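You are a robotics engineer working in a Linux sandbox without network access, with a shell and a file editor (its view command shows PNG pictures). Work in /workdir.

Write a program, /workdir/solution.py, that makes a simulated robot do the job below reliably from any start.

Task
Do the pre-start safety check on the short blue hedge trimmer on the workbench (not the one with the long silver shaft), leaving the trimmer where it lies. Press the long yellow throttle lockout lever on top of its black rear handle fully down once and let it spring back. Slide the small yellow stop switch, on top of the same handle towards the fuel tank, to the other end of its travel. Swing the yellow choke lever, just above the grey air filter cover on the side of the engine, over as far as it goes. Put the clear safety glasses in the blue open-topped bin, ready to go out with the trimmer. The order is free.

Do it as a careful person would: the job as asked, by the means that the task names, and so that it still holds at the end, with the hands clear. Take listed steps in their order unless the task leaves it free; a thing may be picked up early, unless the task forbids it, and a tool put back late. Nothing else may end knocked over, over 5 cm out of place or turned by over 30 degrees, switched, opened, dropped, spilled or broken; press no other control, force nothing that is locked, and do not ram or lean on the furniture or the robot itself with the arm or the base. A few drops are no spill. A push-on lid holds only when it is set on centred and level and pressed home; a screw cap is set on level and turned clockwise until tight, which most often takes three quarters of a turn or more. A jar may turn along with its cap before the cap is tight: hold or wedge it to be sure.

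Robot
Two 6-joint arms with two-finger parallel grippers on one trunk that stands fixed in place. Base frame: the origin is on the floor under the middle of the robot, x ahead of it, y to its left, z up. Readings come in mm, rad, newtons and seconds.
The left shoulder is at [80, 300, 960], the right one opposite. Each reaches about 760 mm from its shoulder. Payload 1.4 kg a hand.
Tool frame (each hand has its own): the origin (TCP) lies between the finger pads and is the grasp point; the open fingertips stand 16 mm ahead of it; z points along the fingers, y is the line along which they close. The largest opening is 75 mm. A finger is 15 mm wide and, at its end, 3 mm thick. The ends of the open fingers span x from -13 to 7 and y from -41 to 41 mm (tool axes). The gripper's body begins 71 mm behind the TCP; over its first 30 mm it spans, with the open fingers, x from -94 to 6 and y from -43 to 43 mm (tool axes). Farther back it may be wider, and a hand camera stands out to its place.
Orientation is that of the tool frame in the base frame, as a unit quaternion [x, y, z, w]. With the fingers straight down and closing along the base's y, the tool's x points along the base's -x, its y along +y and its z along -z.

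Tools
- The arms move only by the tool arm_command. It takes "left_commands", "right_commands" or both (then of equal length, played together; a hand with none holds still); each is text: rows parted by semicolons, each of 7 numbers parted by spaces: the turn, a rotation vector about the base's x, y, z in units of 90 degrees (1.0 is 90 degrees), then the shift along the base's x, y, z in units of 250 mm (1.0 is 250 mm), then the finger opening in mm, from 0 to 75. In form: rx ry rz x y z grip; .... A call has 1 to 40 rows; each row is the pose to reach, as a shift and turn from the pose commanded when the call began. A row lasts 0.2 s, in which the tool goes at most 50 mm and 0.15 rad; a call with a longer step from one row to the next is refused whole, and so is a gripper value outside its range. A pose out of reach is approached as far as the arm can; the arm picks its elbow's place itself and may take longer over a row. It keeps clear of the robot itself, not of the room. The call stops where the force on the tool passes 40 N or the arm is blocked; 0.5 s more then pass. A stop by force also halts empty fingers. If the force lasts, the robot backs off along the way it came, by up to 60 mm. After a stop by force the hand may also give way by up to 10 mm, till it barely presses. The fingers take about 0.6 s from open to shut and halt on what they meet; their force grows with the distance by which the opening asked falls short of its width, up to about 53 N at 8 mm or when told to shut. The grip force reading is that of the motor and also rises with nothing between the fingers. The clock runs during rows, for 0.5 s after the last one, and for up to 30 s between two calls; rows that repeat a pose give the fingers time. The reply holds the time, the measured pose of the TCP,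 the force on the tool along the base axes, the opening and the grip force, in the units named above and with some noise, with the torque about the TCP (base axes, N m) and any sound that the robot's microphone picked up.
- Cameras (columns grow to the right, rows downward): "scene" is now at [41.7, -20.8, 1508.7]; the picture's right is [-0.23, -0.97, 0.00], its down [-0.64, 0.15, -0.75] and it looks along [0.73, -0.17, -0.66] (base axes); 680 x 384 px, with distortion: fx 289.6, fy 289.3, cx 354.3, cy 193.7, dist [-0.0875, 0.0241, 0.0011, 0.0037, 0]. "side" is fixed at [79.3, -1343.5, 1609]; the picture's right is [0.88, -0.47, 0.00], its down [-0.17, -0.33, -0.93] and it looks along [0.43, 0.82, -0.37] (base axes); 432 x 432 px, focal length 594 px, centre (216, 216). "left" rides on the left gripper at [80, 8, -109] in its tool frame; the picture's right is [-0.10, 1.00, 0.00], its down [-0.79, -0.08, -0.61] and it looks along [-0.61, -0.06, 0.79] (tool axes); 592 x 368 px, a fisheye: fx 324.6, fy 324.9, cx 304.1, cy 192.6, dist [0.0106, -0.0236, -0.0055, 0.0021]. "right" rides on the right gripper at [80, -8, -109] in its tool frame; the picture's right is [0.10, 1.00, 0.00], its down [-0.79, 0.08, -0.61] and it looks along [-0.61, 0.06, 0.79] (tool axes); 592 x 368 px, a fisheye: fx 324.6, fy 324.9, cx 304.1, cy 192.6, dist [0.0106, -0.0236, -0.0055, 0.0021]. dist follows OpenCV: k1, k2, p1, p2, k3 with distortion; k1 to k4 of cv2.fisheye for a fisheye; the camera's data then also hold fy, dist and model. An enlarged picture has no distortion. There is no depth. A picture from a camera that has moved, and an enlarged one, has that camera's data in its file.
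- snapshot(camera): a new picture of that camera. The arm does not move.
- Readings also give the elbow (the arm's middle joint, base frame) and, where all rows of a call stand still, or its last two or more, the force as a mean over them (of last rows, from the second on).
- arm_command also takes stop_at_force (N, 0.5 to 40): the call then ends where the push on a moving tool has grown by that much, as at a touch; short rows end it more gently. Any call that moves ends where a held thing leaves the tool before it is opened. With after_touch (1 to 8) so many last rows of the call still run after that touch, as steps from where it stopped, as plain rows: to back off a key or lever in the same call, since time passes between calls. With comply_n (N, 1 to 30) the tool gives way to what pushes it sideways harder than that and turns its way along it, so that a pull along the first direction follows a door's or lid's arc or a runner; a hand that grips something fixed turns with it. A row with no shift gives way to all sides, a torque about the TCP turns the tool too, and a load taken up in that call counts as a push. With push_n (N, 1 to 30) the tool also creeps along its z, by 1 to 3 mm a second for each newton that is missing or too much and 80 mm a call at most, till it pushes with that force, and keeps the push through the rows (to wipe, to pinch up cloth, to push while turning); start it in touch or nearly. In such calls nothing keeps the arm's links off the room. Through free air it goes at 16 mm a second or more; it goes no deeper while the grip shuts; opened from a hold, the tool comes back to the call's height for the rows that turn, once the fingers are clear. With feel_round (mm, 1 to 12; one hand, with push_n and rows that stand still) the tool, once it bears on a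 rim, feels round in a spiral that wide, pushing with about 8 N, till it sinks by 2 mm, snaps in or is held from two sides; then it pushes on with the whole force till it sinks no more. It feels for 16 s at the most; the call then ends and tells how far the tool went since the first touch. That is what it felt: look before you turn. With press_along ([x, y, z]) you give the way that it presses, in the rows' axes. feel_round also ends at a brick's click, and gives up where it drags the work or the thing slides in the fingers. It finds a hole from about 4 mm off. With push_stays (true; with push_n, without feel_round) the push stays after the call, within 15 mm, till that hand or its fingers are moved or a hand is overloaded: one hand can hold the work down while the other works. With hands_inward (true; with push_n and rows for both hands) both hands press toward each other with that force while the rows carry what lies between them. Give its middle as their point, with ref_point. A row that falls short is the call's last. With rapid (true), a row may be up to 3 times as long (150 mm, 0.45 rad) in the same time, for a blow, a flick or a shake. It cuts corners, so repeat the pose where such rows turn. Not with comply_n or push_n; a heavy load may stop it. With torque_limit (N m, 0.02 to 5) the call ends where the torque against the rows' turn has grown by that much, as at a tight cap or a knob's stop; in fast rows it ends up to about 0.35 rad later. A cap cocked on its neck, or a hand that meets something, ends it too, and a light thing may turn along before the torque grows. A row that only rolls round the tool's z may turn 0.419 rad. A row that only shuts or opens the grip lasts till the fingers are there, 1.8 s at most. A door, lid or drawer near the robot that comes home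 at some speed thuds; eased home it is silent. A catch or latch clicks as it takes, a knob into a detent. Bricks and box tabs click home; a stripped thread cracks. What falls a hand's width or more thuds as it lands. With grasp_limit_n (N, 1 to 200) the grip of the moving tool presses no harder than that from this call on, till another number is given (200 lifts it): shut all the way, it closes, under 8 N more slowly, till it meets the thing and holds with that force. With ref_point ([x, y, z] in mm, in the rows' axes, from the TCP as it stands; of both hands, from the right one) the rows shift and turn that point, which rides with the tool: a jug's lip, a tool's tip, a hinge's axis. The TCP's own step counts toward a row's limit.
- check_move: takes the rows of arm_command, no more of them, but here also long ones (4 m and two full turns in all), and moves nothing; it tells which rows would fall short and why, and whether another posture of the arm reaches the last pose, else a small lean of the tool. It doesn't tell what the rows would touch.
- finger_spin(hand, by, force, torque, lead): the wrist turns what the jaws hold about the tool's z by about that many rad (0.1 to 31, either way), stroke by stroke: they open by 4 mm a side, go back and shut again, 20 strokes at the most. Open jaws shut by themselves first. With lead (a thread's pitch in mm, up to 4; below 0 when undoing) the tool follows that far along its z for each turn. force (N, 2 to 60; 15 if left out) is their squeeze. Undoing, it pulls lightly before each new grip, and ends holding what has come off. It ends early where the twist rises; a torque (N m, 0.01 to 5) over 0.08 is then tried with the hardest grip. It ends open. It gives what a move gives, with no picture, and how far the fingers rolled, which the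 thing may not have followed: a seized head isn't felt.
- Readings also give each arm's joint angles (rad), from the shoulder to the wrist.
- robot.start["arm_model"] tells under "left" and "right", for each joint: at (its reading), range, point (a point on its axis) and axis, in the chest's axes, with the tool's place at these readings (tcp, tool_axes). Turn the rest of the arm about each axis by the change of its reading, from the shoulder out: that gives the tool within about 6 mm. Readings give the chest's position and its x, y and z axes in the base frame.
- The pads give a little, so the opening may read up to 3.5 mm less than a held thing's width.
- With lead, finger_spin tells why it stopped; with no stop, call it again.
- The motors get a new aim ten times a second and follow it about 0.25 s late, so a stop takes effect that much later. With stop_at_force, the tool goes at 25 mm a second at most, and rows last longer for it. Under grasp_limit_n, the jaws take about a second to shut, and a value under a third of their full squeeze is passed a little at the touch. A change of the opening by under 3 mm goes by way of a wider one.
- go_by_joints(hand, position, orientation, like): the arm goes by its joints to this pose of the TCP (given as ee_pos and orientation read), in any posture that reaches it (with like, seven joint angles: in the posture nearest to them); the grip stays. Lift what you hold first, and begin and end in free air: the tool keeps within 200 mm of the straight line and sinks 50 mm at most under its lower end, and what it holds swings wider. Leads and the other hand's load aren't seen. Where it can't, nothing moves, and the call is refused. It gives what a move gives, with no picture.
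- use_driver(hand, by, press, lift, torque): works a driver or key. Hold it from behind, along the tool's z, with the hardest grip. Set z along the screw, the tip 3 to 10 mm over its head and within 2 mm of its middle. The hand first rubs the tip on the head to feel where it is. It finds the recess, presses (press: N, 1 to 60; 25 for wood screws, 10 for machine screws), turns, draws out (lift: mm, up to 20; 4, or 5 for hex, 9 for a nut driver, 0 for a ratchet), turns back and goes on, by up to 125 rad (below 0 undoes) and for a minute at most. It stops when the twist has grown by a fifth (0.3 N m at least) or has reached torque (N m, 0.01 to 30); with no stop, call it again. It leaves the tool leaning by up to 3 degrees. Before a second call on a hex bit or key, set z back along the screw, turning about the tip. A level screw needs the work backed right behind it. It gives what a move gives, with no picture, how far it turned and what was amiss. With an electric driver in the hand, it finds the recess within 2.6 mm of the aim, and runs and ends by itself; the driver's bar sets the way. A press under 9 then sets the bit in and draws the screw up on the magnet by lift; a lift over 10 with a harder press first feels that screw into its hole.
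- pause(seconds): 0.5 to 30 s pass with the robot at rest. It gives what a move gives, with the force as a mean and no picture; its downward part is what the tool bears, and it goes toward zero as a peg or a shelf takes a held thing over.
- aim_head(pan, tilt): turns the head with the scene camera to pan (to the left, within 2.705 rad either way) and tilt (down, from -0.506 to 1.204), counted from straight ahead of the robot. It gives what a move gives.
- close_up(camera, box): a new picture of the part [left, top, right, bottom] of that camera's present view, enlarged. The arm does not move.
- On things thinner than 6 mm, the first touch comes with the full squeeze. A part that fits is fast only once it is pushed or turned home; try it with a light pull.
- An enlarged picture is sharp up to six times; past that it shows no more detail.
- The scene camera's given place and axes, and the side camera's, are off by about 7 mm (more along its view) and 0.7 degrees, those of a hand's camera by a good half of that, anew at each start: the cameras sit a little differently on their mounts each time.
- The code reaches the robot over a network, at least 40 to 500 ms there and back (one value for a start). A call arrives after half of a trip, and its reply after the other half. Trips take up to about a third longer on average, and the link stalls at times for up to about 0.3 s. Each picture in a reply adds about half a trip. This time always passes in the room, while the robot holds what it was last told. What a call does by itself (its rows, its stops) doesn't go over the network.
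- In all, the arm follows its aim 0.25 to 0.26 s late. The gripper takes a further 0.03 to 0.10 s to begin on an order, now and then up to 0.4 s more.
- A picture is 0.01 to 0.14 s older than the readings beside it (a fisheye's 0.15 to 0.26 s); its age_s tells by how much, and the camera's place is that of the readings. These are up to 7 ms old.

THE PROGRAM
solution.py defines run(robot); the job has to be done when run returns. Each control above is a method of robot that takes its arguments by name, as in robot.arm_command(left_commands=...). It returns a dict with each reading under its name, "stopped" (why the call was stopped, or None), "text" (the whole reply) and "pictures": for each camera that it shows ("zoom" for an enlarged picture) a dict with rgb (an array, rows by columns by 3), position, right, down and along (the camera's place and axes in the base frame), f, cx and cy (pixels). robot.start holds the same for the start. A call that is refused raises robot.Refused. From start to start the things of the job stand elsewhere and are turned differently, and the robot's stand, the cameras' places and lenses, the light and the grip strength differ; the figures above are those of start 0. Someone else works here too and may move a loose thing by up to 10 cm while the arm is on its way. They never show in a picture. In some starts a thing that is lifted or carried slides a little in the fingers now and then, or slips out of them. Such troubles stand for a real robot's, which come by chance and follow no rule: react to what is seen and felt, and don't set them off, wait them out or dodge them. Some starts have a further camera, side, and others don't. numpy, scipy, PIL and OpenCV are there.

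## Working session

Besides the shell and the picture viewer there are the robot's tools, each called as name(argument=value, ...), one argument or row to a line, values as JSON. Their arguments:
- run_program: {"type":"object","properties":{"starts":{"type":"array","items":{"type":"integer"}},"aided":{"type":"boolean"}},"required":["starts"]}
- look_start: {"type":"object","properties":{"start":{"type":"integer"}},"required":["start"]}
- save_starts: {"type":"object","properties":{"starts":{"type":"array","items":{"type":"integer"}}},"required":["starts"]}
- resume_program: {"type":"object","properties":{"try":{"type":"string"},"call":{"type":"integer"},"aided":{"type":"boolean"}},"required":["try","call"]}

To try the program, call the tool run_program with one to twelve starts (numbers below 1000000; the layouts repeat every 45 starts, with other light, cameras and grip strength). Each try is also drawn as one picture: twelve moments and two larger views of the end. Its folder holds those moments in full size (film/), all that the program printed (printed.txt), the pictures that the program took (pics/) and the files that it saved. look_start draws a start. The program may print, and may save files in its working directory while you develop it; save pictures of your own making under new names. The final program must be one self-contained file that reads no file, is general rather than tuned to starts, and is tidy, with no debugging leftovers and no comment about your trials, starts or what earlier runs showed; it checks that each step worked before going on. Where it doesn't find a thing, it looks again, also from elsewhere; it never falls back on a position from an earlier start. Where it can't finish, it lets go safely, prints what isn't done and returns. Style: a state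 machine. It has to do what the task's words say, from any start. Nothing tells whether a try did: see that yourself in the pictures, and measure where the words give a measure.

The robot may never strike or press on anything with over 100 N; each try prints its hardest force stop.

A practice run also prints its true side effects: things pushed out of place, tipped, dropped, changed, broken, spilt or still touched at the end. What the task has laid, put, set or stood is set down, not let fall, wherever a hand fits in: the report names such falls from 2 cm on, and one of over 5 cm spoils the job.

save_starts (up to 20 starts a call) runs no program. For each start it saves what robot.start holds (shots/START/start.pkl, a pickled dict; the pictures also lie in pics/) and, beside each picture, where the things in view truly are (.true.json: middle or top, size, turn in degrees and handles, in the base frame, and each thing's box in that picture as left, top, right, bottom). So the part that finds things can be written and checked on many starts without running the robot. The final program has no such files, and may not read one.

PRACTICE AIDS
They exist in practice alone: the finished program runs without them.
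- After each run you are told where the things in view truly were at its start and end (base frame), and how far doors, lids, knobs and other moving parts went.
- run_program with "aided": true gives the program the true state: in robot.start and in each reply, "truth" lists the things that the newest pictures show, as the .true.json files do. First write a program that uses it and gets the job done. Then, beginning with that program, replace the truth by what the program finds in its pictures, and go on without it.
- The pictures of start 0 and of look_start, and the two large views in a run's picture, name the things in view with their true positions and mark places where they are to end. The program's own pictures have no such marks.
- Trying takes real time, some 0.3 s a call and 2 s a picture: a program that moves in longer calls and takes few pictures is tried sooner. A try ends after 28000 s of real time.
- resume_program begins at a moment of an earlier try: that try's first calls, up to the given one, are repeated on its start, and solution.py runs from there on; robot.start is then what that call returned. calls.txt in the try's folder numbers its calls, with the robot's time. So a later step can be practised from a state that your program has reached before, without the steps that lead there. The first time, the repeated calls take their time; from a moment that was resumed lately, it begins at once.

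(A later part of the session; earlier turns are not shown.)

```bash
cd /workdir/dev; cat build.sh; wc -l src/*.py; cat src/10_geom.py src/15_fit.py
```

```text
#!/bin/bash
# usage: build.sh [experiment.py]  (keeps #DEV lines)   |   build.sh final
cd /workdir/dev
if [ "$1" = final ]; then cat src/*.py | grep -v '#DEV' > ../solution.py
else cat src/*.py $1 > ../solution.py; fi
cat src/*.py > sol.py
python3 -m py_compile ../solution.py
  237 src/10_geom.py
  130 src/15_fit.py
   95 src/20_trimmer.py
  105 src/25_things.py
  260 src/30_arm.py
  203 src/35_find.py
  115 src/38_plan.py
   38 src/39_controls.py
  398 src/50_job.py
   23 src/90_dev.py
 1604 total
import collections
import contextlib
import functools
import itertools

import cv2
import numpy as np
from scipy.interpolate import CubicSpline
from scipy.spatial.transform import Rotation

UP = np.array([0.0, 0.0, 1.0])
BENCH_Z = 920.0


class Trouble(Exception):
    """A step could not be carried out."""


# ---------------------------------------------------------------- geometry

def vec(*values):
    return np.array(values, float)


def norm(v):
    return np.linalg.norm(v, axis=-1)


def unit(v):
    return v / np.maximum(norm(v), 1e-9)[..., None]


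def rotation(rotvec):
    return cv2.Rodrigues(np.asarray(rotvec, float))[0]


def rotvec_of(matrix):
    return Rotation.from_matrix(matrix).as_rotvec()


def turn(axis, degrees):
    """The matrix of a turn about an axis; a stack of them for an array of angles."""
    cross = np.cross(np.eye(3), np.eye(3)["xyz".index(axis)])
    angle = np.radians(degrees)[..., None, None]
    return np.eye(3) + np.sin(angle) * cross + (1 - np.cos(angle)) * (cross @ cross)


def apply(matrices, vectors):
    return np.einsum("...ij,...j->...i", matrices, vectors)


def orthonormal(matrix):
    u, _, vt = np.linalg.svd(np.asarray(matrix, float))
    return u @ vt


def bearing(v):
    return np.degrees(np.arctan2(v[..., 1], v[..., 0]))


def tool_axes(heading, dip, roll=0.0):
    """Fingers pointing along `heading`, `dip` below level; at roll 0 the camera hangs below."""
    return turn("z", heading) @ turn("y", 90 + dip) @ turn("z", roll)


class Pose:
    """A rigid placement, or a stack of them; calling it takes points from its frame to the outer one."""

    def __init__(self, axes, origin):
        self.R = np.asarray(axes, float)
        self.p = np.asarray(origin, float)

    def __call__(self, points):
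        points = np.asarray(points, float)
        return points @ self.R.swapaxes(-1, -2) + (self.p if points.ndim == 1 else self.p[..., None, :])

    def __matmul__(self, other):
        return Pose(self.R @ other.R, apply(self.R, other.p) + self.p)

    def __getitem__(self, index):
        return Pose(self.R[index], self.p[index])

    def local(self, points):
        return self.inverse()(points)

    def inverse(self):
        back = self.R.swapaxes(-1, -2)
        return Pose(back, -apply(back, self.p))

    def shifted(self, shift):
        return Pose(self.R, self.p + shift)

    def backed(self, distance):
        return self.shifted(-distance * self.R[..., 2])

    def turned(self, matrix, about):
        return Pose(matrix @ self.R, about + matrix @ (self.p - about))

    @property
    def yaw(self):
        return bearing(self.R[:, 0])


def box_corners(centre, half, tilt=0.0):
    signs = np.array(list(itertools.product((-1, 1), repeat=3)))
    return signs * half @ turn("x", tilt).T + centre


def box_distance(points, boxes):
    """Signed distance from each point to the nearest of the boxes [x0, x1, y0, y1, z0, z1]."""
    nearest, coordinates = np.inf, np.moveaxis(points, -1, 0)
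    for box in boxes:
        out = [np.maximum(low - c, c - high) for c, (low, high) in zip(coordinates, box.reshape(3, 2))]
        apart = np.sqrt(sum(np.maximum(o, 0) ** 2 for o in out))
        nearest = np.minimum(nearest, apart + np.minimum(np.maximum.reduce(out), 0))
    return nearest


def behind_boxes(eye, points, boxes):
    """Which of the points the boxes hide from the eye."""
    ray = (points - eye)[..., None, :] + 1e-9
    a, b = ((boxes[:, end::2] - eye[..., None, :]) / ray for end in (0, 1))
    enter, leave = np.minimum(a, b).max(-1), np.maximum(a, b).min(-1)
    return ((enter < leave) & (enter > 0) & (enter < 1)).any(-1)


# ---------------------------------------------------------------- pictures

class View:
    """A picture together with the camera that took it."""

    def __init__(self, picture):
        self.rgb = np.asarray(picture["rgb"], np.float32)
        self.size = np.array(self.rgb.shape[1::-1])
        self.eye = np.array(picture["position"], float)
        self.axes = orthonormal([picture["right"], picture["down"], picture["along"]])
        self.focal = vec(picture["f"], picture.get("fy", picture["f"]))
        self.centre = vec(picture["cx"], picture["cy"])
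        self.fisheye = picture.get("model") == "fisheye"
        self.dist = np.array(picture.get("dist", np.zeros(5)), float)
        self.blind = np.zeros(self.rgb.shape[:2], np.uint8)

    def yellow_edges(self):
        return edge_rating((self.rgb[..., :2].min(-1) - self.rgb[..., 2]) / 12, yellowness(self.rgb))

    def blue_edges(self):
        return edge_rating((self.rgb[..., 2] - self.rgb[..., 0]) / 12, blueness(self.rgb))

    def project(self, points):
        x, y, z = np.moveaxis((np.asarray(points, float) - self.eye) @ self.axes.T, -1, 0)
        if self.fisheye:
            r = np.hypot(x, y) + 1e-9
            angle = np.arctan2(r, z)
            scale = angle * np.polyval([*self.dist[3::-1], 1], np.minimum(angle, 1.3) ** 2) / r
            u, v = x * scale, y * scale
        else:
            k1, k2, p1, p2, k3 = self.dist
            x, y = (np.clip(c / np.maximum(z, 1e-3), -3, 3) for c in (x, y))
            r2 = x * x + y * y
            radial = np.polyval([k3, k2, k1, 1], np.minimum(r2, 3))
            u = x * radial + 2 * p1 * x * y + p2 * (r2 + 2 * x * x)
            v = y * radial + p1 * (r2 + 2 * y * y) + 2 * p2 * x * y
        return np.stack([u, v], -1) * self.focal + self.centre

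    def rays(self, pixels):
        flat = ((np.asarray(pixels, float) - self.centre) / self.focal).reshape(-1, 1, 2)
        undistort = cv2.fisheye.undistortPoints if self.fisheye else cv2.undistortPoints
        flat = undistort(flat, np.eye(3), self.dist).reshape(-1, 2)
        return unit(np.c_[flat, np.ones(len(flat))] @ self.axes)

    def on_level(self, pixels, z):
        """Where the rays through the pixels meet the level plane at height z."""
        rays = self.rays(pixels)
        return self.eye + rays * ((z - self.eye[2]) / np.minimum(rays[:, 2], -1e-3))[:, None]

    def facing(self, point):
        """The camera's axes, turned to look at the point."""
        along = unit(point - self.eye)
        right = unit(np.cross(self.axes[1], along))
        return np.array([right, np.cross(along, right), along])

    def pixels_per_mm(self, points):
        offset = np.asarray(points, float) - self.eye
        return self.focal[0] / (norm(offset) if self.fisheye else np.abs(offset @ self.axes[2]))

    def silhouette(self, corners, radius):
        """A mask of the convex body that has these corners and is rounded by the radius."""
        mask, hull = np.zeros_like(self.blind), cv2.convexHull((16 * self.project(corners)).astype(np.int32))
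        cv2.fillConvexPoly(mask, hull, 1, shift=4)
        return cv2.polylines(mask, [hull], True, 1, max(1, int(2 * radius * self.pixels_per_mm(corners[0]))), shift=4)

    def shows(self, pixels, margin=2):
        inside = ((pixels >= margin) & (pixels <= self.size - 1 - margin)).all(-1)
        return inside & (sample(self.blind, pixels, cv2.INTER_NEAREST) == 0)


def sample(image, pixels, how=cv2.INTER_LINEAR):
    """The image's values at an array of pixel positions; zero outside it."""
    shape, count = pixels.shape[:-1], pixels[..., 0].size
    grid = np.zeros(((count // 1000 + 1) * 1000, 2), np.float32)
    grid[:count] = pixels.reshape(-1, 2)
    values = cv2.remap(image, grid.reshape(-1, 1000, 2), None, how)
    return values.reshape(-1, *image.shape[2:])[:count].reshape(shape + image.shape[2:])


def ramp(values, low, high):
    return np.clip((values - low) / (high - low), 0, 1).astype(np.float32)


def blur(image, sigma):
    return cv2.GaussianBlur(image, (0, 0), sigma)


def yellowness(rgb):
    r, g, b = np.moveaxis(rgb, -1, 0)
    return ramp((np.minimum(r, g) - b) / (g + 12), 0.42, 0.6) * ramp(g / (r + 5), 0.5, 0.6)


def blueness(rgb):
    r, _, b = np.moveaxis(rgb, -1, 0)
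    return ramp((b - r) / (b + 15), 0.12, 0.3)


def darkness(rgb):
    value = rgb.max(-1)
    return ramp(value / np.percentile(value, 80), 0.4, 0.22)


def peak_of(scores):
    """The (column, row) of the highest score, to a fraction of a cell, or None at the border."""
    row, col = np.unravel_index(scores.argmax(), scores.shape)
    if not (0 < row < scores.shape[0] - 1 and 0 < col < scores.shape[1] - 1):
        return None
    lines = scores[row, col - 1:col + 2], scores[row - 1:row + 2, col]
    return vec(col, row) + [0.5 * (a - c) / min(a - 2 * b + c, -1e-9) for a, b, c in lines]


# ---------------------------------------------------------------- fitting models to pictures
#
# A "mark" is (image, points): the image is high where those points of a thing should show.
# A "cue" is a row [x, y, z, nu, nv, place, weight]: this point of the thing was seen at that
# place along the picture's direction (nu, nv).

def grid_of(*axes):
    return np.stack(np.meshgrid(*axes, indexing="ij"), -1).reshape(-1, len(axes))


def span(reach, step):
    return np.arange(-(reach // step), reach // step + 0.5) * step


def best_match(view, marks, pose, shifts, yaws=(0,)):
    """Tries the pose with every shift and yaw; returns the best one and its score (up to 1)."""
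    best, top = pose, -np.inf
    for yaw in yaws:
        turned = Pose(turn("z", yaw) @ pose.R, pose.p)
        scores = 0
        for image, points in marks:
            pixels = view.project(turned(points) + shifts[:, None])
            scores += np.where(view.shows(pixels), sample(image, pixels), 0.2).mean(1) / len(marks)
        if scores.max() > top:
            best, top = turned.shifted(shifts[scores.argmax()]), scores.max()
    return best, top


def search_bench(view, marks, pose, shifts, yaws, step):
    """As best_match, then closing in on the best placement from a grid `step` mm wide."""
    pose, score = best_match(view, marks, pose, shifts, yaws)
    for size in (step / 2, step / 5):
        shifts = grid_of(span(3 * size, size), span(3 * size, size), [0])
        pose, score = best_match(view, marks, pose, shifts, span(3, 1) * size / step * 5)
    return pose, score


def outline(view, pose, corners, spacing=2.5):
    """Points on the silhouette of a convex part, with their outward directions in the picture."""
    pixels = view.project(pose(corners))
    hull = cv2.convexHull(pixels.astype(np.float32), returnPoints=False).ravel()
    starts, ends = corners[hull], corners[np.roll(hull, -1)]
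    lengths = norm(pixels[np.roll(hull, -1)] - pixels[hull]) / view.pixels_per_mm(pose(starts))
    along = np.arange(spacing / 2, lengths.sum(), spacing)
    side = np.searchsorted(np.cumsum(lengths), along)
    share = 1 - (np.cumsum(lengths)[side] - along) / lengths[side]
    points = starts[side] + (ends - starts)[side] * share[:, None]
    return points, across(view, pose, points, unit(ends - starts)[side])


def across(view, pose, points, tangents):
    step = unit(view.project(pose(points + tangents)) - view.project(pose(points)))
    return step[:, ::-1] * [1, -1]


def line_cues(view, pose, points, normals, respond, reach, swell=0.0, weight=0.5):
    """Looks along each normal for the peak of `respond`, which rates profiles of the picture."""
    if not len(points):
        return np.zeros((0, 7))
    scale = view.pixels_per_mm(pose(points))
    centres = view.project(pose(points)) + normals * (swell * scale)[:, None]
    pitch = max(0.5, np.median(scale) / 4)
    steps = span(reach * np.median(scale) + 7 * pitch, pitch)
    pixels = centres[:, None] + steps[:, None] * normals[:, None]
    rating = respond(pixels) * view.shows(pixels)
    rating = (rating * np.exp(-0.4 * (steps / steps[-1]) ** 2))[:, 5:-5]
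    peak = rating[:, 1:-1].argmax(1)
    before, at, after = (rating[np.arange(len(peak)), peak + i] for i in range(3))
    found = (at > 1) & (at >= np.maximum(before, after))
    offset = steps[6 + peak] + pitch * 0.5 * (before - after) / np.minimum(before - 2 * at + after, -1e-6)
    place = (view.project(pose(points)) * normals).sum(1) + offset
    return np.c_[points, normals, place, np.full(len(place), weight)][found]


def edge_rating(strength, presence):
    """Rates the steps on a profile where a colour ends."""
    def respond(pixels):
        level, there = sample(strength, pixels), sample(presence, pixels)
        drop = np.roll(level, 2, 1) - np.roll(level, -2, 1)
        return drop * (np.roll(there, 5, 1) - np.roll(there, -5, 1) > 0.4)
    return respond


def disc_cues(view, pose, discs, reach):
    """Finds bright or dark discs [x, y, z, radius, sign] that face along the thing's -x."""
    shade, cues = np.log(view.rgb[..., 1] + 10), []
    for *centre, radius, sign in discs:
        if not view.shows(view.project(pose(centre)), 8) or unit(centre - pose.local(view.eye))[0] < 0.55:
            continue
        inner, outer = span(1.7 * radius, 1 / 3), span(1.7 * radius + reach + 0.7, 1 / 3)
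        patch = grid_of([0], outer, outer).reshape(len(outer), len(outer), 3)
        patch = sample(shade, np.clip(view.project(pose(centre + patch)), 0, view.size - 1))
        disc = sign * np.clip(2 * (radius - np.hypot(inner, inner[:, None])), -1, 1)
        scores = cv2.matchTemplate(patch, disc.astype(np.float32), cv2.TM_CCOEFF_NORMED)
        peak = peak_of(scores)
        if peak is not None and scores.max() > 0.68:
            dz, dy = (peak - (len(scores) - 1) / 2) / 3
            u, v = view.project(pose(centre + vec(0, dy, dz)))
            cues += [[*centre, 1, 0, u, 2.5], [*centre, 0, 1, v, 2.5]]
    return np.reshape(cues, (-1, 7))


def misfit(view, pose, cues):
    """How far each cue lies from the model, in mm."""
    points = pose(cues[:, :3])
    return ((view.project(points) * cues[:, 3:5]).sum(1) - cues[:, 5]) / view.pixels_per_mm(points)


def refine(view, pose, find_cues, reaches, pivot, slack):
    """Fits the pose to the picture, letting it go by about `slack` (mm, degrees) about the pivot.

    Returns the pose and the cues that agree with it."""
    spread = np.repeat([slack[0], np.radians(slack[1])], 3)

    def moved(change):
        return pose.turned(rotation(change[3:] * spread[3:]), pivot).shifted(change[:3] * spread[:3])

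    change = np.zeros(6)
    for reach in reaches:
        cues = find_cues(view, moved(change), reach)
        if len(cues) < 6:
            return pose, cues[:0]
        for width in reach * vec(1, 0.5, 0.3, 0.25, 0.25):
            errors = misfit(view, moved(change), cues)
            slope = np.stack([misfit(view, moved(change + 0.01 * e), cues) - errors for e in np.eye(6)], 1) * 100
            weights = (cues[:, 6] / max(0.5, reach / 4)) ** 2 / (1 + (errors / width) ** 2) ** 2
            change -= np.linalg.solve(slope.T * weights @ slope + np.eye(6), slope.T * weights @ errors + change)
    return moved(change), cues[np.abs(misfit(view, moved(change), cues)) < reaches[-1] / 2]
```

```bash
cd /workdir/dev; cat src/25_things.py src/30_arm.py
```

```text
# ---------------------------------------------------------------- the glasses
#
# Their frame: origin on the bench under the middle of the folded glasses, x along them, y towards
# the temples.

def curve(count, *knots):
    """Points along a smooth curve through the knots, each followed by its tangent."""
    spline, along = CubicSpline(np.linspace(0, 1, len(knots)), knots), np.linspace(0.02, 0.98, count)
    return np.c_[spline(along), unit(spline(along, 1))]


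def mirrored(*knots):
    return np.vstack([vec(*knots[:0:-1]) * [-1, 1, 1], knots])


BROW = curve(27, *mirrored([0, -18.9, 41.8], [26.6, -16.1, 41.9], [49, -5.4, 42], [68, 11.9, 42.1]))
NOSE = curve(7, *mirrored([0, -16.4, 26.1], [5.4, -16.2, 23.1], [10, -15.9, 13.3], [12.1, -15.5, 7]))
TEMPLES = np.vstack([curve(8, [-66, 28.7, 34.1], [-22, 30.6, 33.4]), curve(7, [62, 21.9, 33.9], [22, 23.2, 33.1])])
TEMPLE_ENDS = np.vstack([curve(12, [-19, 30.7, 33], [2, 30.8, 29.5], [24, 31.3, 20], [41, 32.2, 6.1]),
                         curve(12, [19, 23.2, 33], [-2, 24.5, 29.5], [-24, 25.7, 20.3], [-41, 25.8, 6.8])])
WHITE_PARTS = np.vstack([BROW, NOSE, TEMPLES])
GLASSES_LINES = np.vstack([WHITE_PARTS, TEMPLE_ENDS])[:, :3]
LENS_FOOT = np.c_[BROW[::2, :2], np.interp(np.abs(BROW[::2, 0]), [0, 15, 35, 55, 68], [20, 2, 0, 6, 20])]
HINGES = grid_of([-70, 70], [13, 19], [24, 32, 39])
BEHIND_LENS = np.vstack([TEMPLES[:, :3], TEMPLE_ENDS[:, :3], HINGES, [[68, 22, 34], [-70, 28, 34]]])
GLASSES = np.vstack([BROW[::2, :3], LENS_FOOT, BEHIND_LENS[::2]])
GLASSES_MIDDLE = vec(0, 3, 25)


def ridges(view, scale):
    """How much each pixel looks like a thin white line and like a thin black one."""
    disc = cv2.getStructuringElement(cv2.MORPH_ELLIPSE, (2 * int(5 * scale + 1) + 1,) * 2)
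    white = cv2.morphologyEx(np.log(view.rgb.min(-1) + 10), cv2.MORPH_TOPHAT, disc)
    black = cv2.morphologyEx(np.log(view.rgb.max(-1) + 10), cv2.MORPH_BLACKHAT, disc)
    return 8 * blur(white, scale), 3 * blur(black, 1.3 * scale)


def glasses_marks(images, softness):
    white, black = (blur(cv2.dilate(ramp(image, 1, 3.5), np.ones((int(2 * softness) | 1,) * 2)), softness / 2)
                    for image in images)
    white, black = (image - blur(image, 5 * softness) for image in (white, black))
    return [(white, BROW[1::3, :3]), (white, TEMPLES[::2, :3]), (black, TEMPLE_ENDS[1::2, :3])]


def glasses_cues(images):
    def find(view, pose, reach):
        return np.vstack([line_cues(view, pose, parts[:, :3], across(view, pose, parts[:, :3], parts[:, 3:]),
                                    functools.partial(sample, image), reach, weight=1)
                          for image, parts in zip(images, (WHITE_PARTS, TEMPLE_ENDS))])
    return find


# ---------------------------------------------------------------- the bin
#
# Its frame: origin on the bench under its middle, y away from its low end.

def bin_edges(x, front, back, top, low, corner):
    """Points along the bin's outer edges: place, tangent and the radius of the rounding there."""
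    a, b, c = x - corner, front + corner, back - corner
    edges = [([-a, back, z], [a, back, z], 0) for z in (0, top)] + [([-a, front, z], [a, front, z], 0) for z in (0, low)]
    for side in (-1, 1):
        edges += [([side * x, b, z], [side * x, c, z], 0) for z in (0, top)]
        edges += [([side * a, y, 0], [side * a, y, top], corner) for y in (b, c)]
    return vec(*[[*point, *unit(np.subtract(end, start)), radius] for start, end, radius in edges
                 for point in np.linspace(start, end, 12)[1:-1]])


BIN_EDGES = bin_edges(73.6, -117, 117, 123.8, 64.5, 6)
BIN_FLOOR = 3.0
BIN_WALLS = vec([-74, -70, -117, 117, 0, 124], [70, 74, -117, 117, 0, 124], [-74, 74, 113, 117, 0, 124],
                [-74, 74, -117, -113, 0, 65], [-74, -63, -117, -113, 0, 124], [63, 74, -117, -113, 0, 124],
                [-74, 74, 106, 117, 98, 118])
BIN_BOXES = np.vstack([BIN_WALLS, [-74, 74, -117, 117, 0, BIN_FLOOR]])
BIN_BLOCK = vec([-75, 75, -118, 118, 0, 125])
BIN_LABEL = vec([-53, 53, -119, -117, 29, 54])
BIN_MIDDLE = vec(0, 0, 62)
BIN_INSIDE = grid_of(span(50, 25), span(90, 30), [25])


def bin_marks(view, pose, blue, spacing):
    """Where the bin should look blue from here, and where, round it and on its label, it should not."""
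    eye = pose.local(view.eye)
    points = grid_of(span(190, spacing), span(190, spacing), [0]) @ view.facing(pose(BIN_MIDDLE))
    points = pose.local(pose(BIN_MIDDLE) + points[norm(points) < 190])
    beyond = eye + 4 * (points - eye)
    inside = behind_boxes(eye, beyond, BIN_BOXES) & ~(behind_boxes(eye, beyond, BIN_LABEL) & (eye[1] < BIN_LABEL[0, 2]))
    return [(blue, points[inside]), (1 - blue, points[~inside])]


def bin_outline(view, pose):
    """The points of the bin's edges that show against the room, and their outward directions there."""
    eye, (points, tangents, radii) = pose.local(view.eye), np.split(BIN_EDGES, [3, 6], 1)
    aside = unit(np.cross(tangents, points - eye))
    left, right = (behind_boxes(eye, eye + 4 * (points + side * aside * (radii + 6) - eye), BIN_BOXES)
                   for side in (-1, 1))
    outward = aside * np.where(left, 1, -1)[:, None]
    return (points + outward * radii)[left != right], outward[left != right]


def bin_cues(view, pose, reach):
    points, outward = bin_outline(view, pose)
    normals = unit(view.project(pose(points + outward)) - view.project(pose(points)))
    return line_cues(view, pose, points, normals, view.blue_edges, reach, weight=1)


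# ---------------------------------------------------------------- arms
#
# A posture is six joint angles in degrees: swing, shoulder, elbow, wrist pitch, wrist yaw, roll.

LIMITS = vec([-145, 145], [-60, 115], [22, 172], [-85, 85], [-85, 85], [-115, 115])
SHOULDER, UPPER_ARM, FOREARM, WRIST_LINK = vec(20, 0, 0), vec(0, 0, 264), vec(-60, 0, 245), vec(0, 0, 74)
WRIST = vec(-44, 0, -166.3)    # where the last two joints meet, in the tool frame
TIP = vec(6, 0, 16)            # the lower corner of the shut fingertips, in the tool frame
PAD = vec(-5, 0, -6)           # between the middles of the pads
HAND_CAMERA = vec(80, 0, -109)
PLAY = vec(0.13, 0.4, 0.32, 0.32, 0.24, 0.2)    # how far each joint trails its aim through friction
FOLDED, TUCKED, RAISED = (-17, 83, 79, 0, 0), (-38, 142, 0, 0, 0), (-17, 83, -5, 0, 0)


def at_tip(axes, tip):
    return Pose(axes, tip - axes @ TIP)


def hand_spheres(gap):
    """The hand as spheres [x, y, z, radius] in the tool frame."""
    finger = [(13, [1], 3), (0, [3, -9], 3), (-15, [1, -12, -24], 5),
              (-35, [-4, -25, -45], 10), (-58, [-8, -35, -60, -80], 15)]
    spheres = [[x, side * (gap / 2 + half), z, half]
               for z, xs, half in finger for x in xs for side in (-1, 1)]
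    spheres += [[x, y, -86, 20] for x in (-78, -44, -10) for y in (-32, 0, 32)]
    spheres += [[-44, 0, z, 36] for z in (-120, -145, -166)]
    spheres += [[80, 0, -112, 26], [45, 0, -118, 14], [15, 0, -118, 14]]
    return np.array(spheres, float)


def outside_fingers(points, gap):
    """How far points in the tool frame lie outside the wedge that two fingers and their gap make up."""
    x, y, back = points[..., 0], np.abs(points[..., 1]), TIP[2] - points[..., 2]
    edge = np.interp(back, [0, 16, 31, 51, 74], [-5, -13, -29, -55, -95])
    return np.max([-back, x - 7, (edge - x) / 1.25, y - gap / 2 - 2.5 - back / 4], 0)


def between(a, b, share):
    return Pose(rotation(rotvec_of(b.R @ a.R.T) * share) @ a.R, a.p + (b.p - a.p) * share)


def rows_needed(a, b, step, twist=0.115):
    return max(norm(b.p - a.p) / step, norm(rotvec_of(b.R @ a.R.T)) / min(twist, step / 150))


def rows_through(start, goals, *limits):
    """Poses on the straight way through the goals, no farther apart than the limits allow."""
    poses = []
    for a, b in zip([start, *goals], goals):
        count = max(1, int(np.ceil(rows_needed(a, b, *limits))))
        poses += [between(a, b, (i + 1) / count) for i in range(count)]
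    return poses


class Arm:
    """One arm with its gripper and camera; poses are given as the readings give them."""

    def __init__(self, robot, side):
        self.robot, self.side = robot, side
        outward = 1 if side == "left" else -1
        self.base = robot.start["chest position"] + vec(60, 300 * outward, 0)
        self.rests = [(70 * outward, *FOLDED), (-30 * outward, *TUCKED), (105 * outward, *FOLDED)]
        self.camera_shift = None
        self.lead = np.zeros(6)
        self.read(robot.start)
        self.grip = float(np.clip(self.gap, 0, 75))
        self.aim, self.trail = self.pose, []    # the pose as commanded, and earlier ones to go back by
        self.first_view = self.pose, View(robot.start["pictures"][side])
        mask_hand(self.first_view[1], self.pose, 20)

    def forward(self, q):
        """The tool's pose in this posture, and the places of the elbow and the two wrist joints."""
        q = np.moveaxis(q, -1, 0)
        plane = turn("z", q[0])
        pitches = plane @ turn("y", np.cumsum(q[1:4], 0))
        links = [axes @ link for axes, link in zip(pitches, (UPPER_ARM, FOREARM, WRIST_LINK))]
        joints = self.base + plane @ SHOULDER + np.cumsum(links, 0)
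        axes = pitches[-1] @ turn("x", q[4]) @ turn("z", q[5])
        return Pose(axes, joints[-1] - axes @ WRIST), joints

    def posture_at(self, pose):
        """The posture that puts the tool there, whatever the joints' limits; NaN if too far."""
        wrist = pose(WRIST) - self.base
        back = turn("z", -bearing(wrist))
        axes = back @ pose.R
        pitch = (bearing(axes[..., ::-2, 2]) + 60) % 360 - 60
        yaw, roll = -np.degrees(np.arcsin(np.clip(axes[..., 1, 2], -1, 1))), bearing(axes[..., 1, 1::-1])
        end = apply(back, wrist) - SHOULDER - turn("y", pitch) @ WRIST_LINK
        a, b, c = norm(UPPER_ARM), norm(FOREARM), norm(end)
        cosine = (c * c - a * a - b * b) / (2 * a * b)
        bend = np.arccos(np.where(np.abs(cosine) < 1, cosine, np.nan))
        shoulder = bearing(end[..., ::-2]) - np.degrees(np.arctan2(b * np.sin(bend), a + b * np.cos(bend)))
        elbow = np.degrees(bend) - bearing(FOREARM[::-2])
        return np.stack([bearing(wrist), shoulder, elbow, pitch - shoulder - elbow, yaw, roll], -1)

    def ease(self, pose):
        """How many degrees the tightest joint has to spare there; below zero if out of reach."""
        q = self.posture_at(pose)
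        return np.nan_to_num(np.minimum(q - LIMITS[:, 0], LIMITS[:, 1] - q).min(-1), nan=-90)

    def raised(self, pose, height):
        """The pose after the shoulder alone has lifted the fingertips by about `height` mm."""
        angle = np.degrees(height / norm((pose(TIP) - self.base)[..., :2]))
        return self.forward(self.posture_at(pose) - angle[..., None] * np.eye(6)[1])[0]

    def pointing_at(self, point):
        """The pose that brings the fingertips nearest to the point by the wrist alone."""
        q, wrist = self.posture_at(self.pose), np.eye(6)[3:5]
        slope = np.stack([self.forward(q + e)[0](TIP) - self.pose(TIP) for e in wrist], 1)
        return self.forward(q + np.linalg.lstsq(slope, point - self.pose(TIP), rcond=None)[0] @ wrist)[0]

    def spheres(self, pose, gap):
        """The hand and forearm as centres in the base frame and radii."""
        hand = hand_spheres(gap)
        elbow, end, wrist = self.forward(self.posture_at(pose))[1]
        forearm = np.stack([*np.linspace(wrist, end, 3), *np.linspace(end, elbow, 6)[1:]], -2)
        return np.concatenate([pose(hand[:, :3]), forearm], -2), np.r_[hand[:, 3], np.full(8, 38)]

    def can_see(self, points):
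        """Which points in the tool frame the hand's camera shows, past the nearly shut fingers."""
        pose, view = self.first_view
        return view.shows(view.project(pose(points)))

    def read(self, reply):
        own = {key[len(self.side) + 1:]: value for key, value in reply.items()
               if key.startswith(self.side + "_")}
        self.pose = Pose(Rotation.from_quat(own["orientation"]).as_matrix(), own["ee_pos"])
        self.force = np.array(own["wrist_force"], float)  #DEV
        self.gap = own["finger_gap"]

    def lead_on(self, poses):
        """The poses with each joint led a little in the way that it turns, to make up for friction."""
        aims, first, q = [], self.lead, self.posture_at(self.pose)
        for pose in poses:
            q, before = self.posture_at(pose), q
            if np.isfinite(q - before).all():
                play = PLAY + vec(0, 0.6, 0, 0, 0, 0) * max(0, np.sin(np.radians(q[1])))
                self.lead = np.clip(self.lead + 3 * (q - before), -play, play)
                pose = self.forward(q + self.lead - first)[0]
            aims.append(pose)
        return aims

    def play(self, poses, grip=None, **options):
        """Runs the poses as rows."""
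        self.grip = self.grip if grip is None else grip
        origin, poses = self.pose, rows_through(self.pose, self.lead_on(poses), 49, 0.145)
        for first in range(0, len(poses), 40):
            part = poses[first:first + 40]
            rows = [np.r_[rotvec_of(pose.R @ origin.R.T) / (np.pi / 2), (pose.p - origin.p) / 250,
                          self.grip] for pose in part]
            text = "; ".join(" ".join(f"{value:.5f}" for value in row) for row in rows)
            reply = self.robot.arm_command(**{self.side + "_commands": text}, **options)
            self.read(reply)
            self.reply = reply  #DEV
            if "out of reach" in reply["text"] or reply["stopped"]: note("  !!", reply["stopped"], [l for l in reply["text"].split("\n") if "out of reach" in l])  #DEV
            if "sound" in reply["text"].lower(): note("  ~~", [l for l in reply["text"].split("\n") if "sound" in l.lower()])  #DEV
            if reply["stopped"]:
                self.aim = self.pose
                raise Trouble(f"the {self.side} arm was stopped: {reply['stopped']}")
            self.aim = Pose(part[-1].R @ origin.R.T @ self.aim.R, self.aim.p + part[-1].p - origin.p)
            origin = part[-1]

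    def move(self, *goals, step=35, hold=0, **options):
        """Straight through the goals, at most `step` mm a row."""
        if not all(np.isfinite(goal.p).all() for goal in goals):
            raise Trouble(f"the place is out of the {self.side} arm's reach")
        self.play(rows_through(self.pose, goals + goals[-1:] * hold, step), **options)

    def set_fingers(self, grip, force=200):
        self.move(self.pose, grip=grip, hold=3, grasp_limit_n=force)

    def mark(self):
        """Notes this pose as a step on the way out of a tight place."""
        if not self.trail:
            self.aim = self.pose
        self.trail.append(self.aim)

    def retrace(self):
        """Goes back through the noted poses, which also takes off any push that has built up."""
        if self.trail:
            way, self.trail, self.pose = self.trail[::-1], [], self.aim
            self.move(*way, step=12)

    def path(self, *postures):
        """The tool's poses on the way through the postures, evenly by the joints."""
        q = [self.posture_at(self.pose)]
        for goal in np.array(postures, float):
            coarse = self.forward(np.linspace(q[-1], goal, 9))[0]
            count = 8 * max(rows_needed(coarse[i], coarse[i + 1], 38) for i in range(8))
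            q += list(np.linspace(q[-1], goal, int(np.ceil(count - 1e-3)) + 1)[1:])
        return self.forward(np.array(q[1:] or q))[0]

    def look(self):
        """A picture from the hand's camera, with the part that the hand covers marked blind."""
        reply = self.robot.snapshot(camera=self.side)
        LAST["truth"] = reply.get("truth", [])  #DEV
        view = View(reply["pictures"][self.side])
        view.eye = view.eye + self.pose.R @ self.camera_shift
        mask_hand(view, self.pose, self.gap)
        return view


def mask_hand(view, tool, gap):
    finger = vec([7, 0, 16], [-5, 0, 16], [7, 3, 16], [7, 11, -15], [7, 0, -50], [7, 30, -50],
                 [-75, 0, -50], [-75, 30, -50])
    parts = [(finger + [0, gap / 2, 0]) * [1, side, 1] for side in (-1, 1)]
    parts.append(box_corners([-44, 0, -80], [50, 24 + gap / 2, 10]))
    for corners in parts:
        hull = cv2.convexHull(view.project(tool(corners)).round().astype(np.int32))
        cv2.fillConvexPoly(view.blind, hull, 1)
        cv2.polylines(view.blind, [hull], True, 1, 8)


def camera_shift(view, tool, gap):
    """How far the hand's camera sits off its given place, judged by the two open fingertips."""
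    shade, rows, sides = np.log(view.rgb[..., 1] + 10), [], []
    size = int(9 * view.pixels_per_mm(tool.p))
    for side in (-1, 1):
        underside = (vec([6, 0, 16], [6, 2, 16], [7, 10, -20], [7, 0, -20]) + [0, gap / 2, 0]) * [1, side, 1]
        corners = view.project(tool(underside))
        apex = corners[:2].mean(0)
        pattern = np.full((2 * size + 1, 2 * size + 1), 255, np.uint8)
        cv2.fillConvexPoly(pattern, (16 * (corners - apex + size)).astype(np.int32), 0, cv2.LINE_AA, 4)
        around = span(2.2 * size, 1)
        patch = cv2.getRectSubPix(shade, (len(around), len(around)), apex.tolist())
        scores = cv2.matchTemplate(patch, pattern.astype(np.float32), cv2.TM_CCOEFF_NORMED)
        peak = peak_of(scores)
        if peak is None or scores.max() < 0.6:
            return None
        ray = view.rays(apex + peak - (len(scores) - 1) / 2)[0] @ tool.R
        rows.append(np.eye(3) - np.outer(ray, ray))
        sides.append(rows[-1] @ (underside[:2].mean(0) - tool.local(view.eye)))
    return np.linalg.lstsq(np.vstack(rows), np.concatenate(sides), rcond=None)[0]


class Head:
    def __init__(self, robot):
        self.robot = robot
        self.view = View(robot.start["pictures"]["scene"])

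    def face(self, point):
        """Turns to the point and returns the whole view."""
        direction = unit(point - self.view.eye)
        self.robot.aim_head(pan=float(np.radians(bearing(direction))), tilt=min(1.2, float(np.arcsin(-direction[2]))))
        self.view = View(self.robot.snapshot(camera="scene")["pictures"]["scene"])
        return self.view

    def zoom(self, point, width):
        """An enlarged picture, about `width` mm wide, round the point."""
        size = self.view.size
        if not self.view.shows(self.view.project(point), size[1] / 4):
            self.face(point)
        half = size * min(0.49, width * self.view.pixels_per_mm(point) / size[0] / 2)
        middle = np.clip(self.view.project(point), half, size - half)
        box = np.r_[middle - half, middle + half].astype(int).tolist()
        reply = self.robot.close_up(camera="scene", box=box)
        LAST["truth"] = reply.get("truth", [])  #DEV
        return View(reply["pictures"]["zoom"])
```

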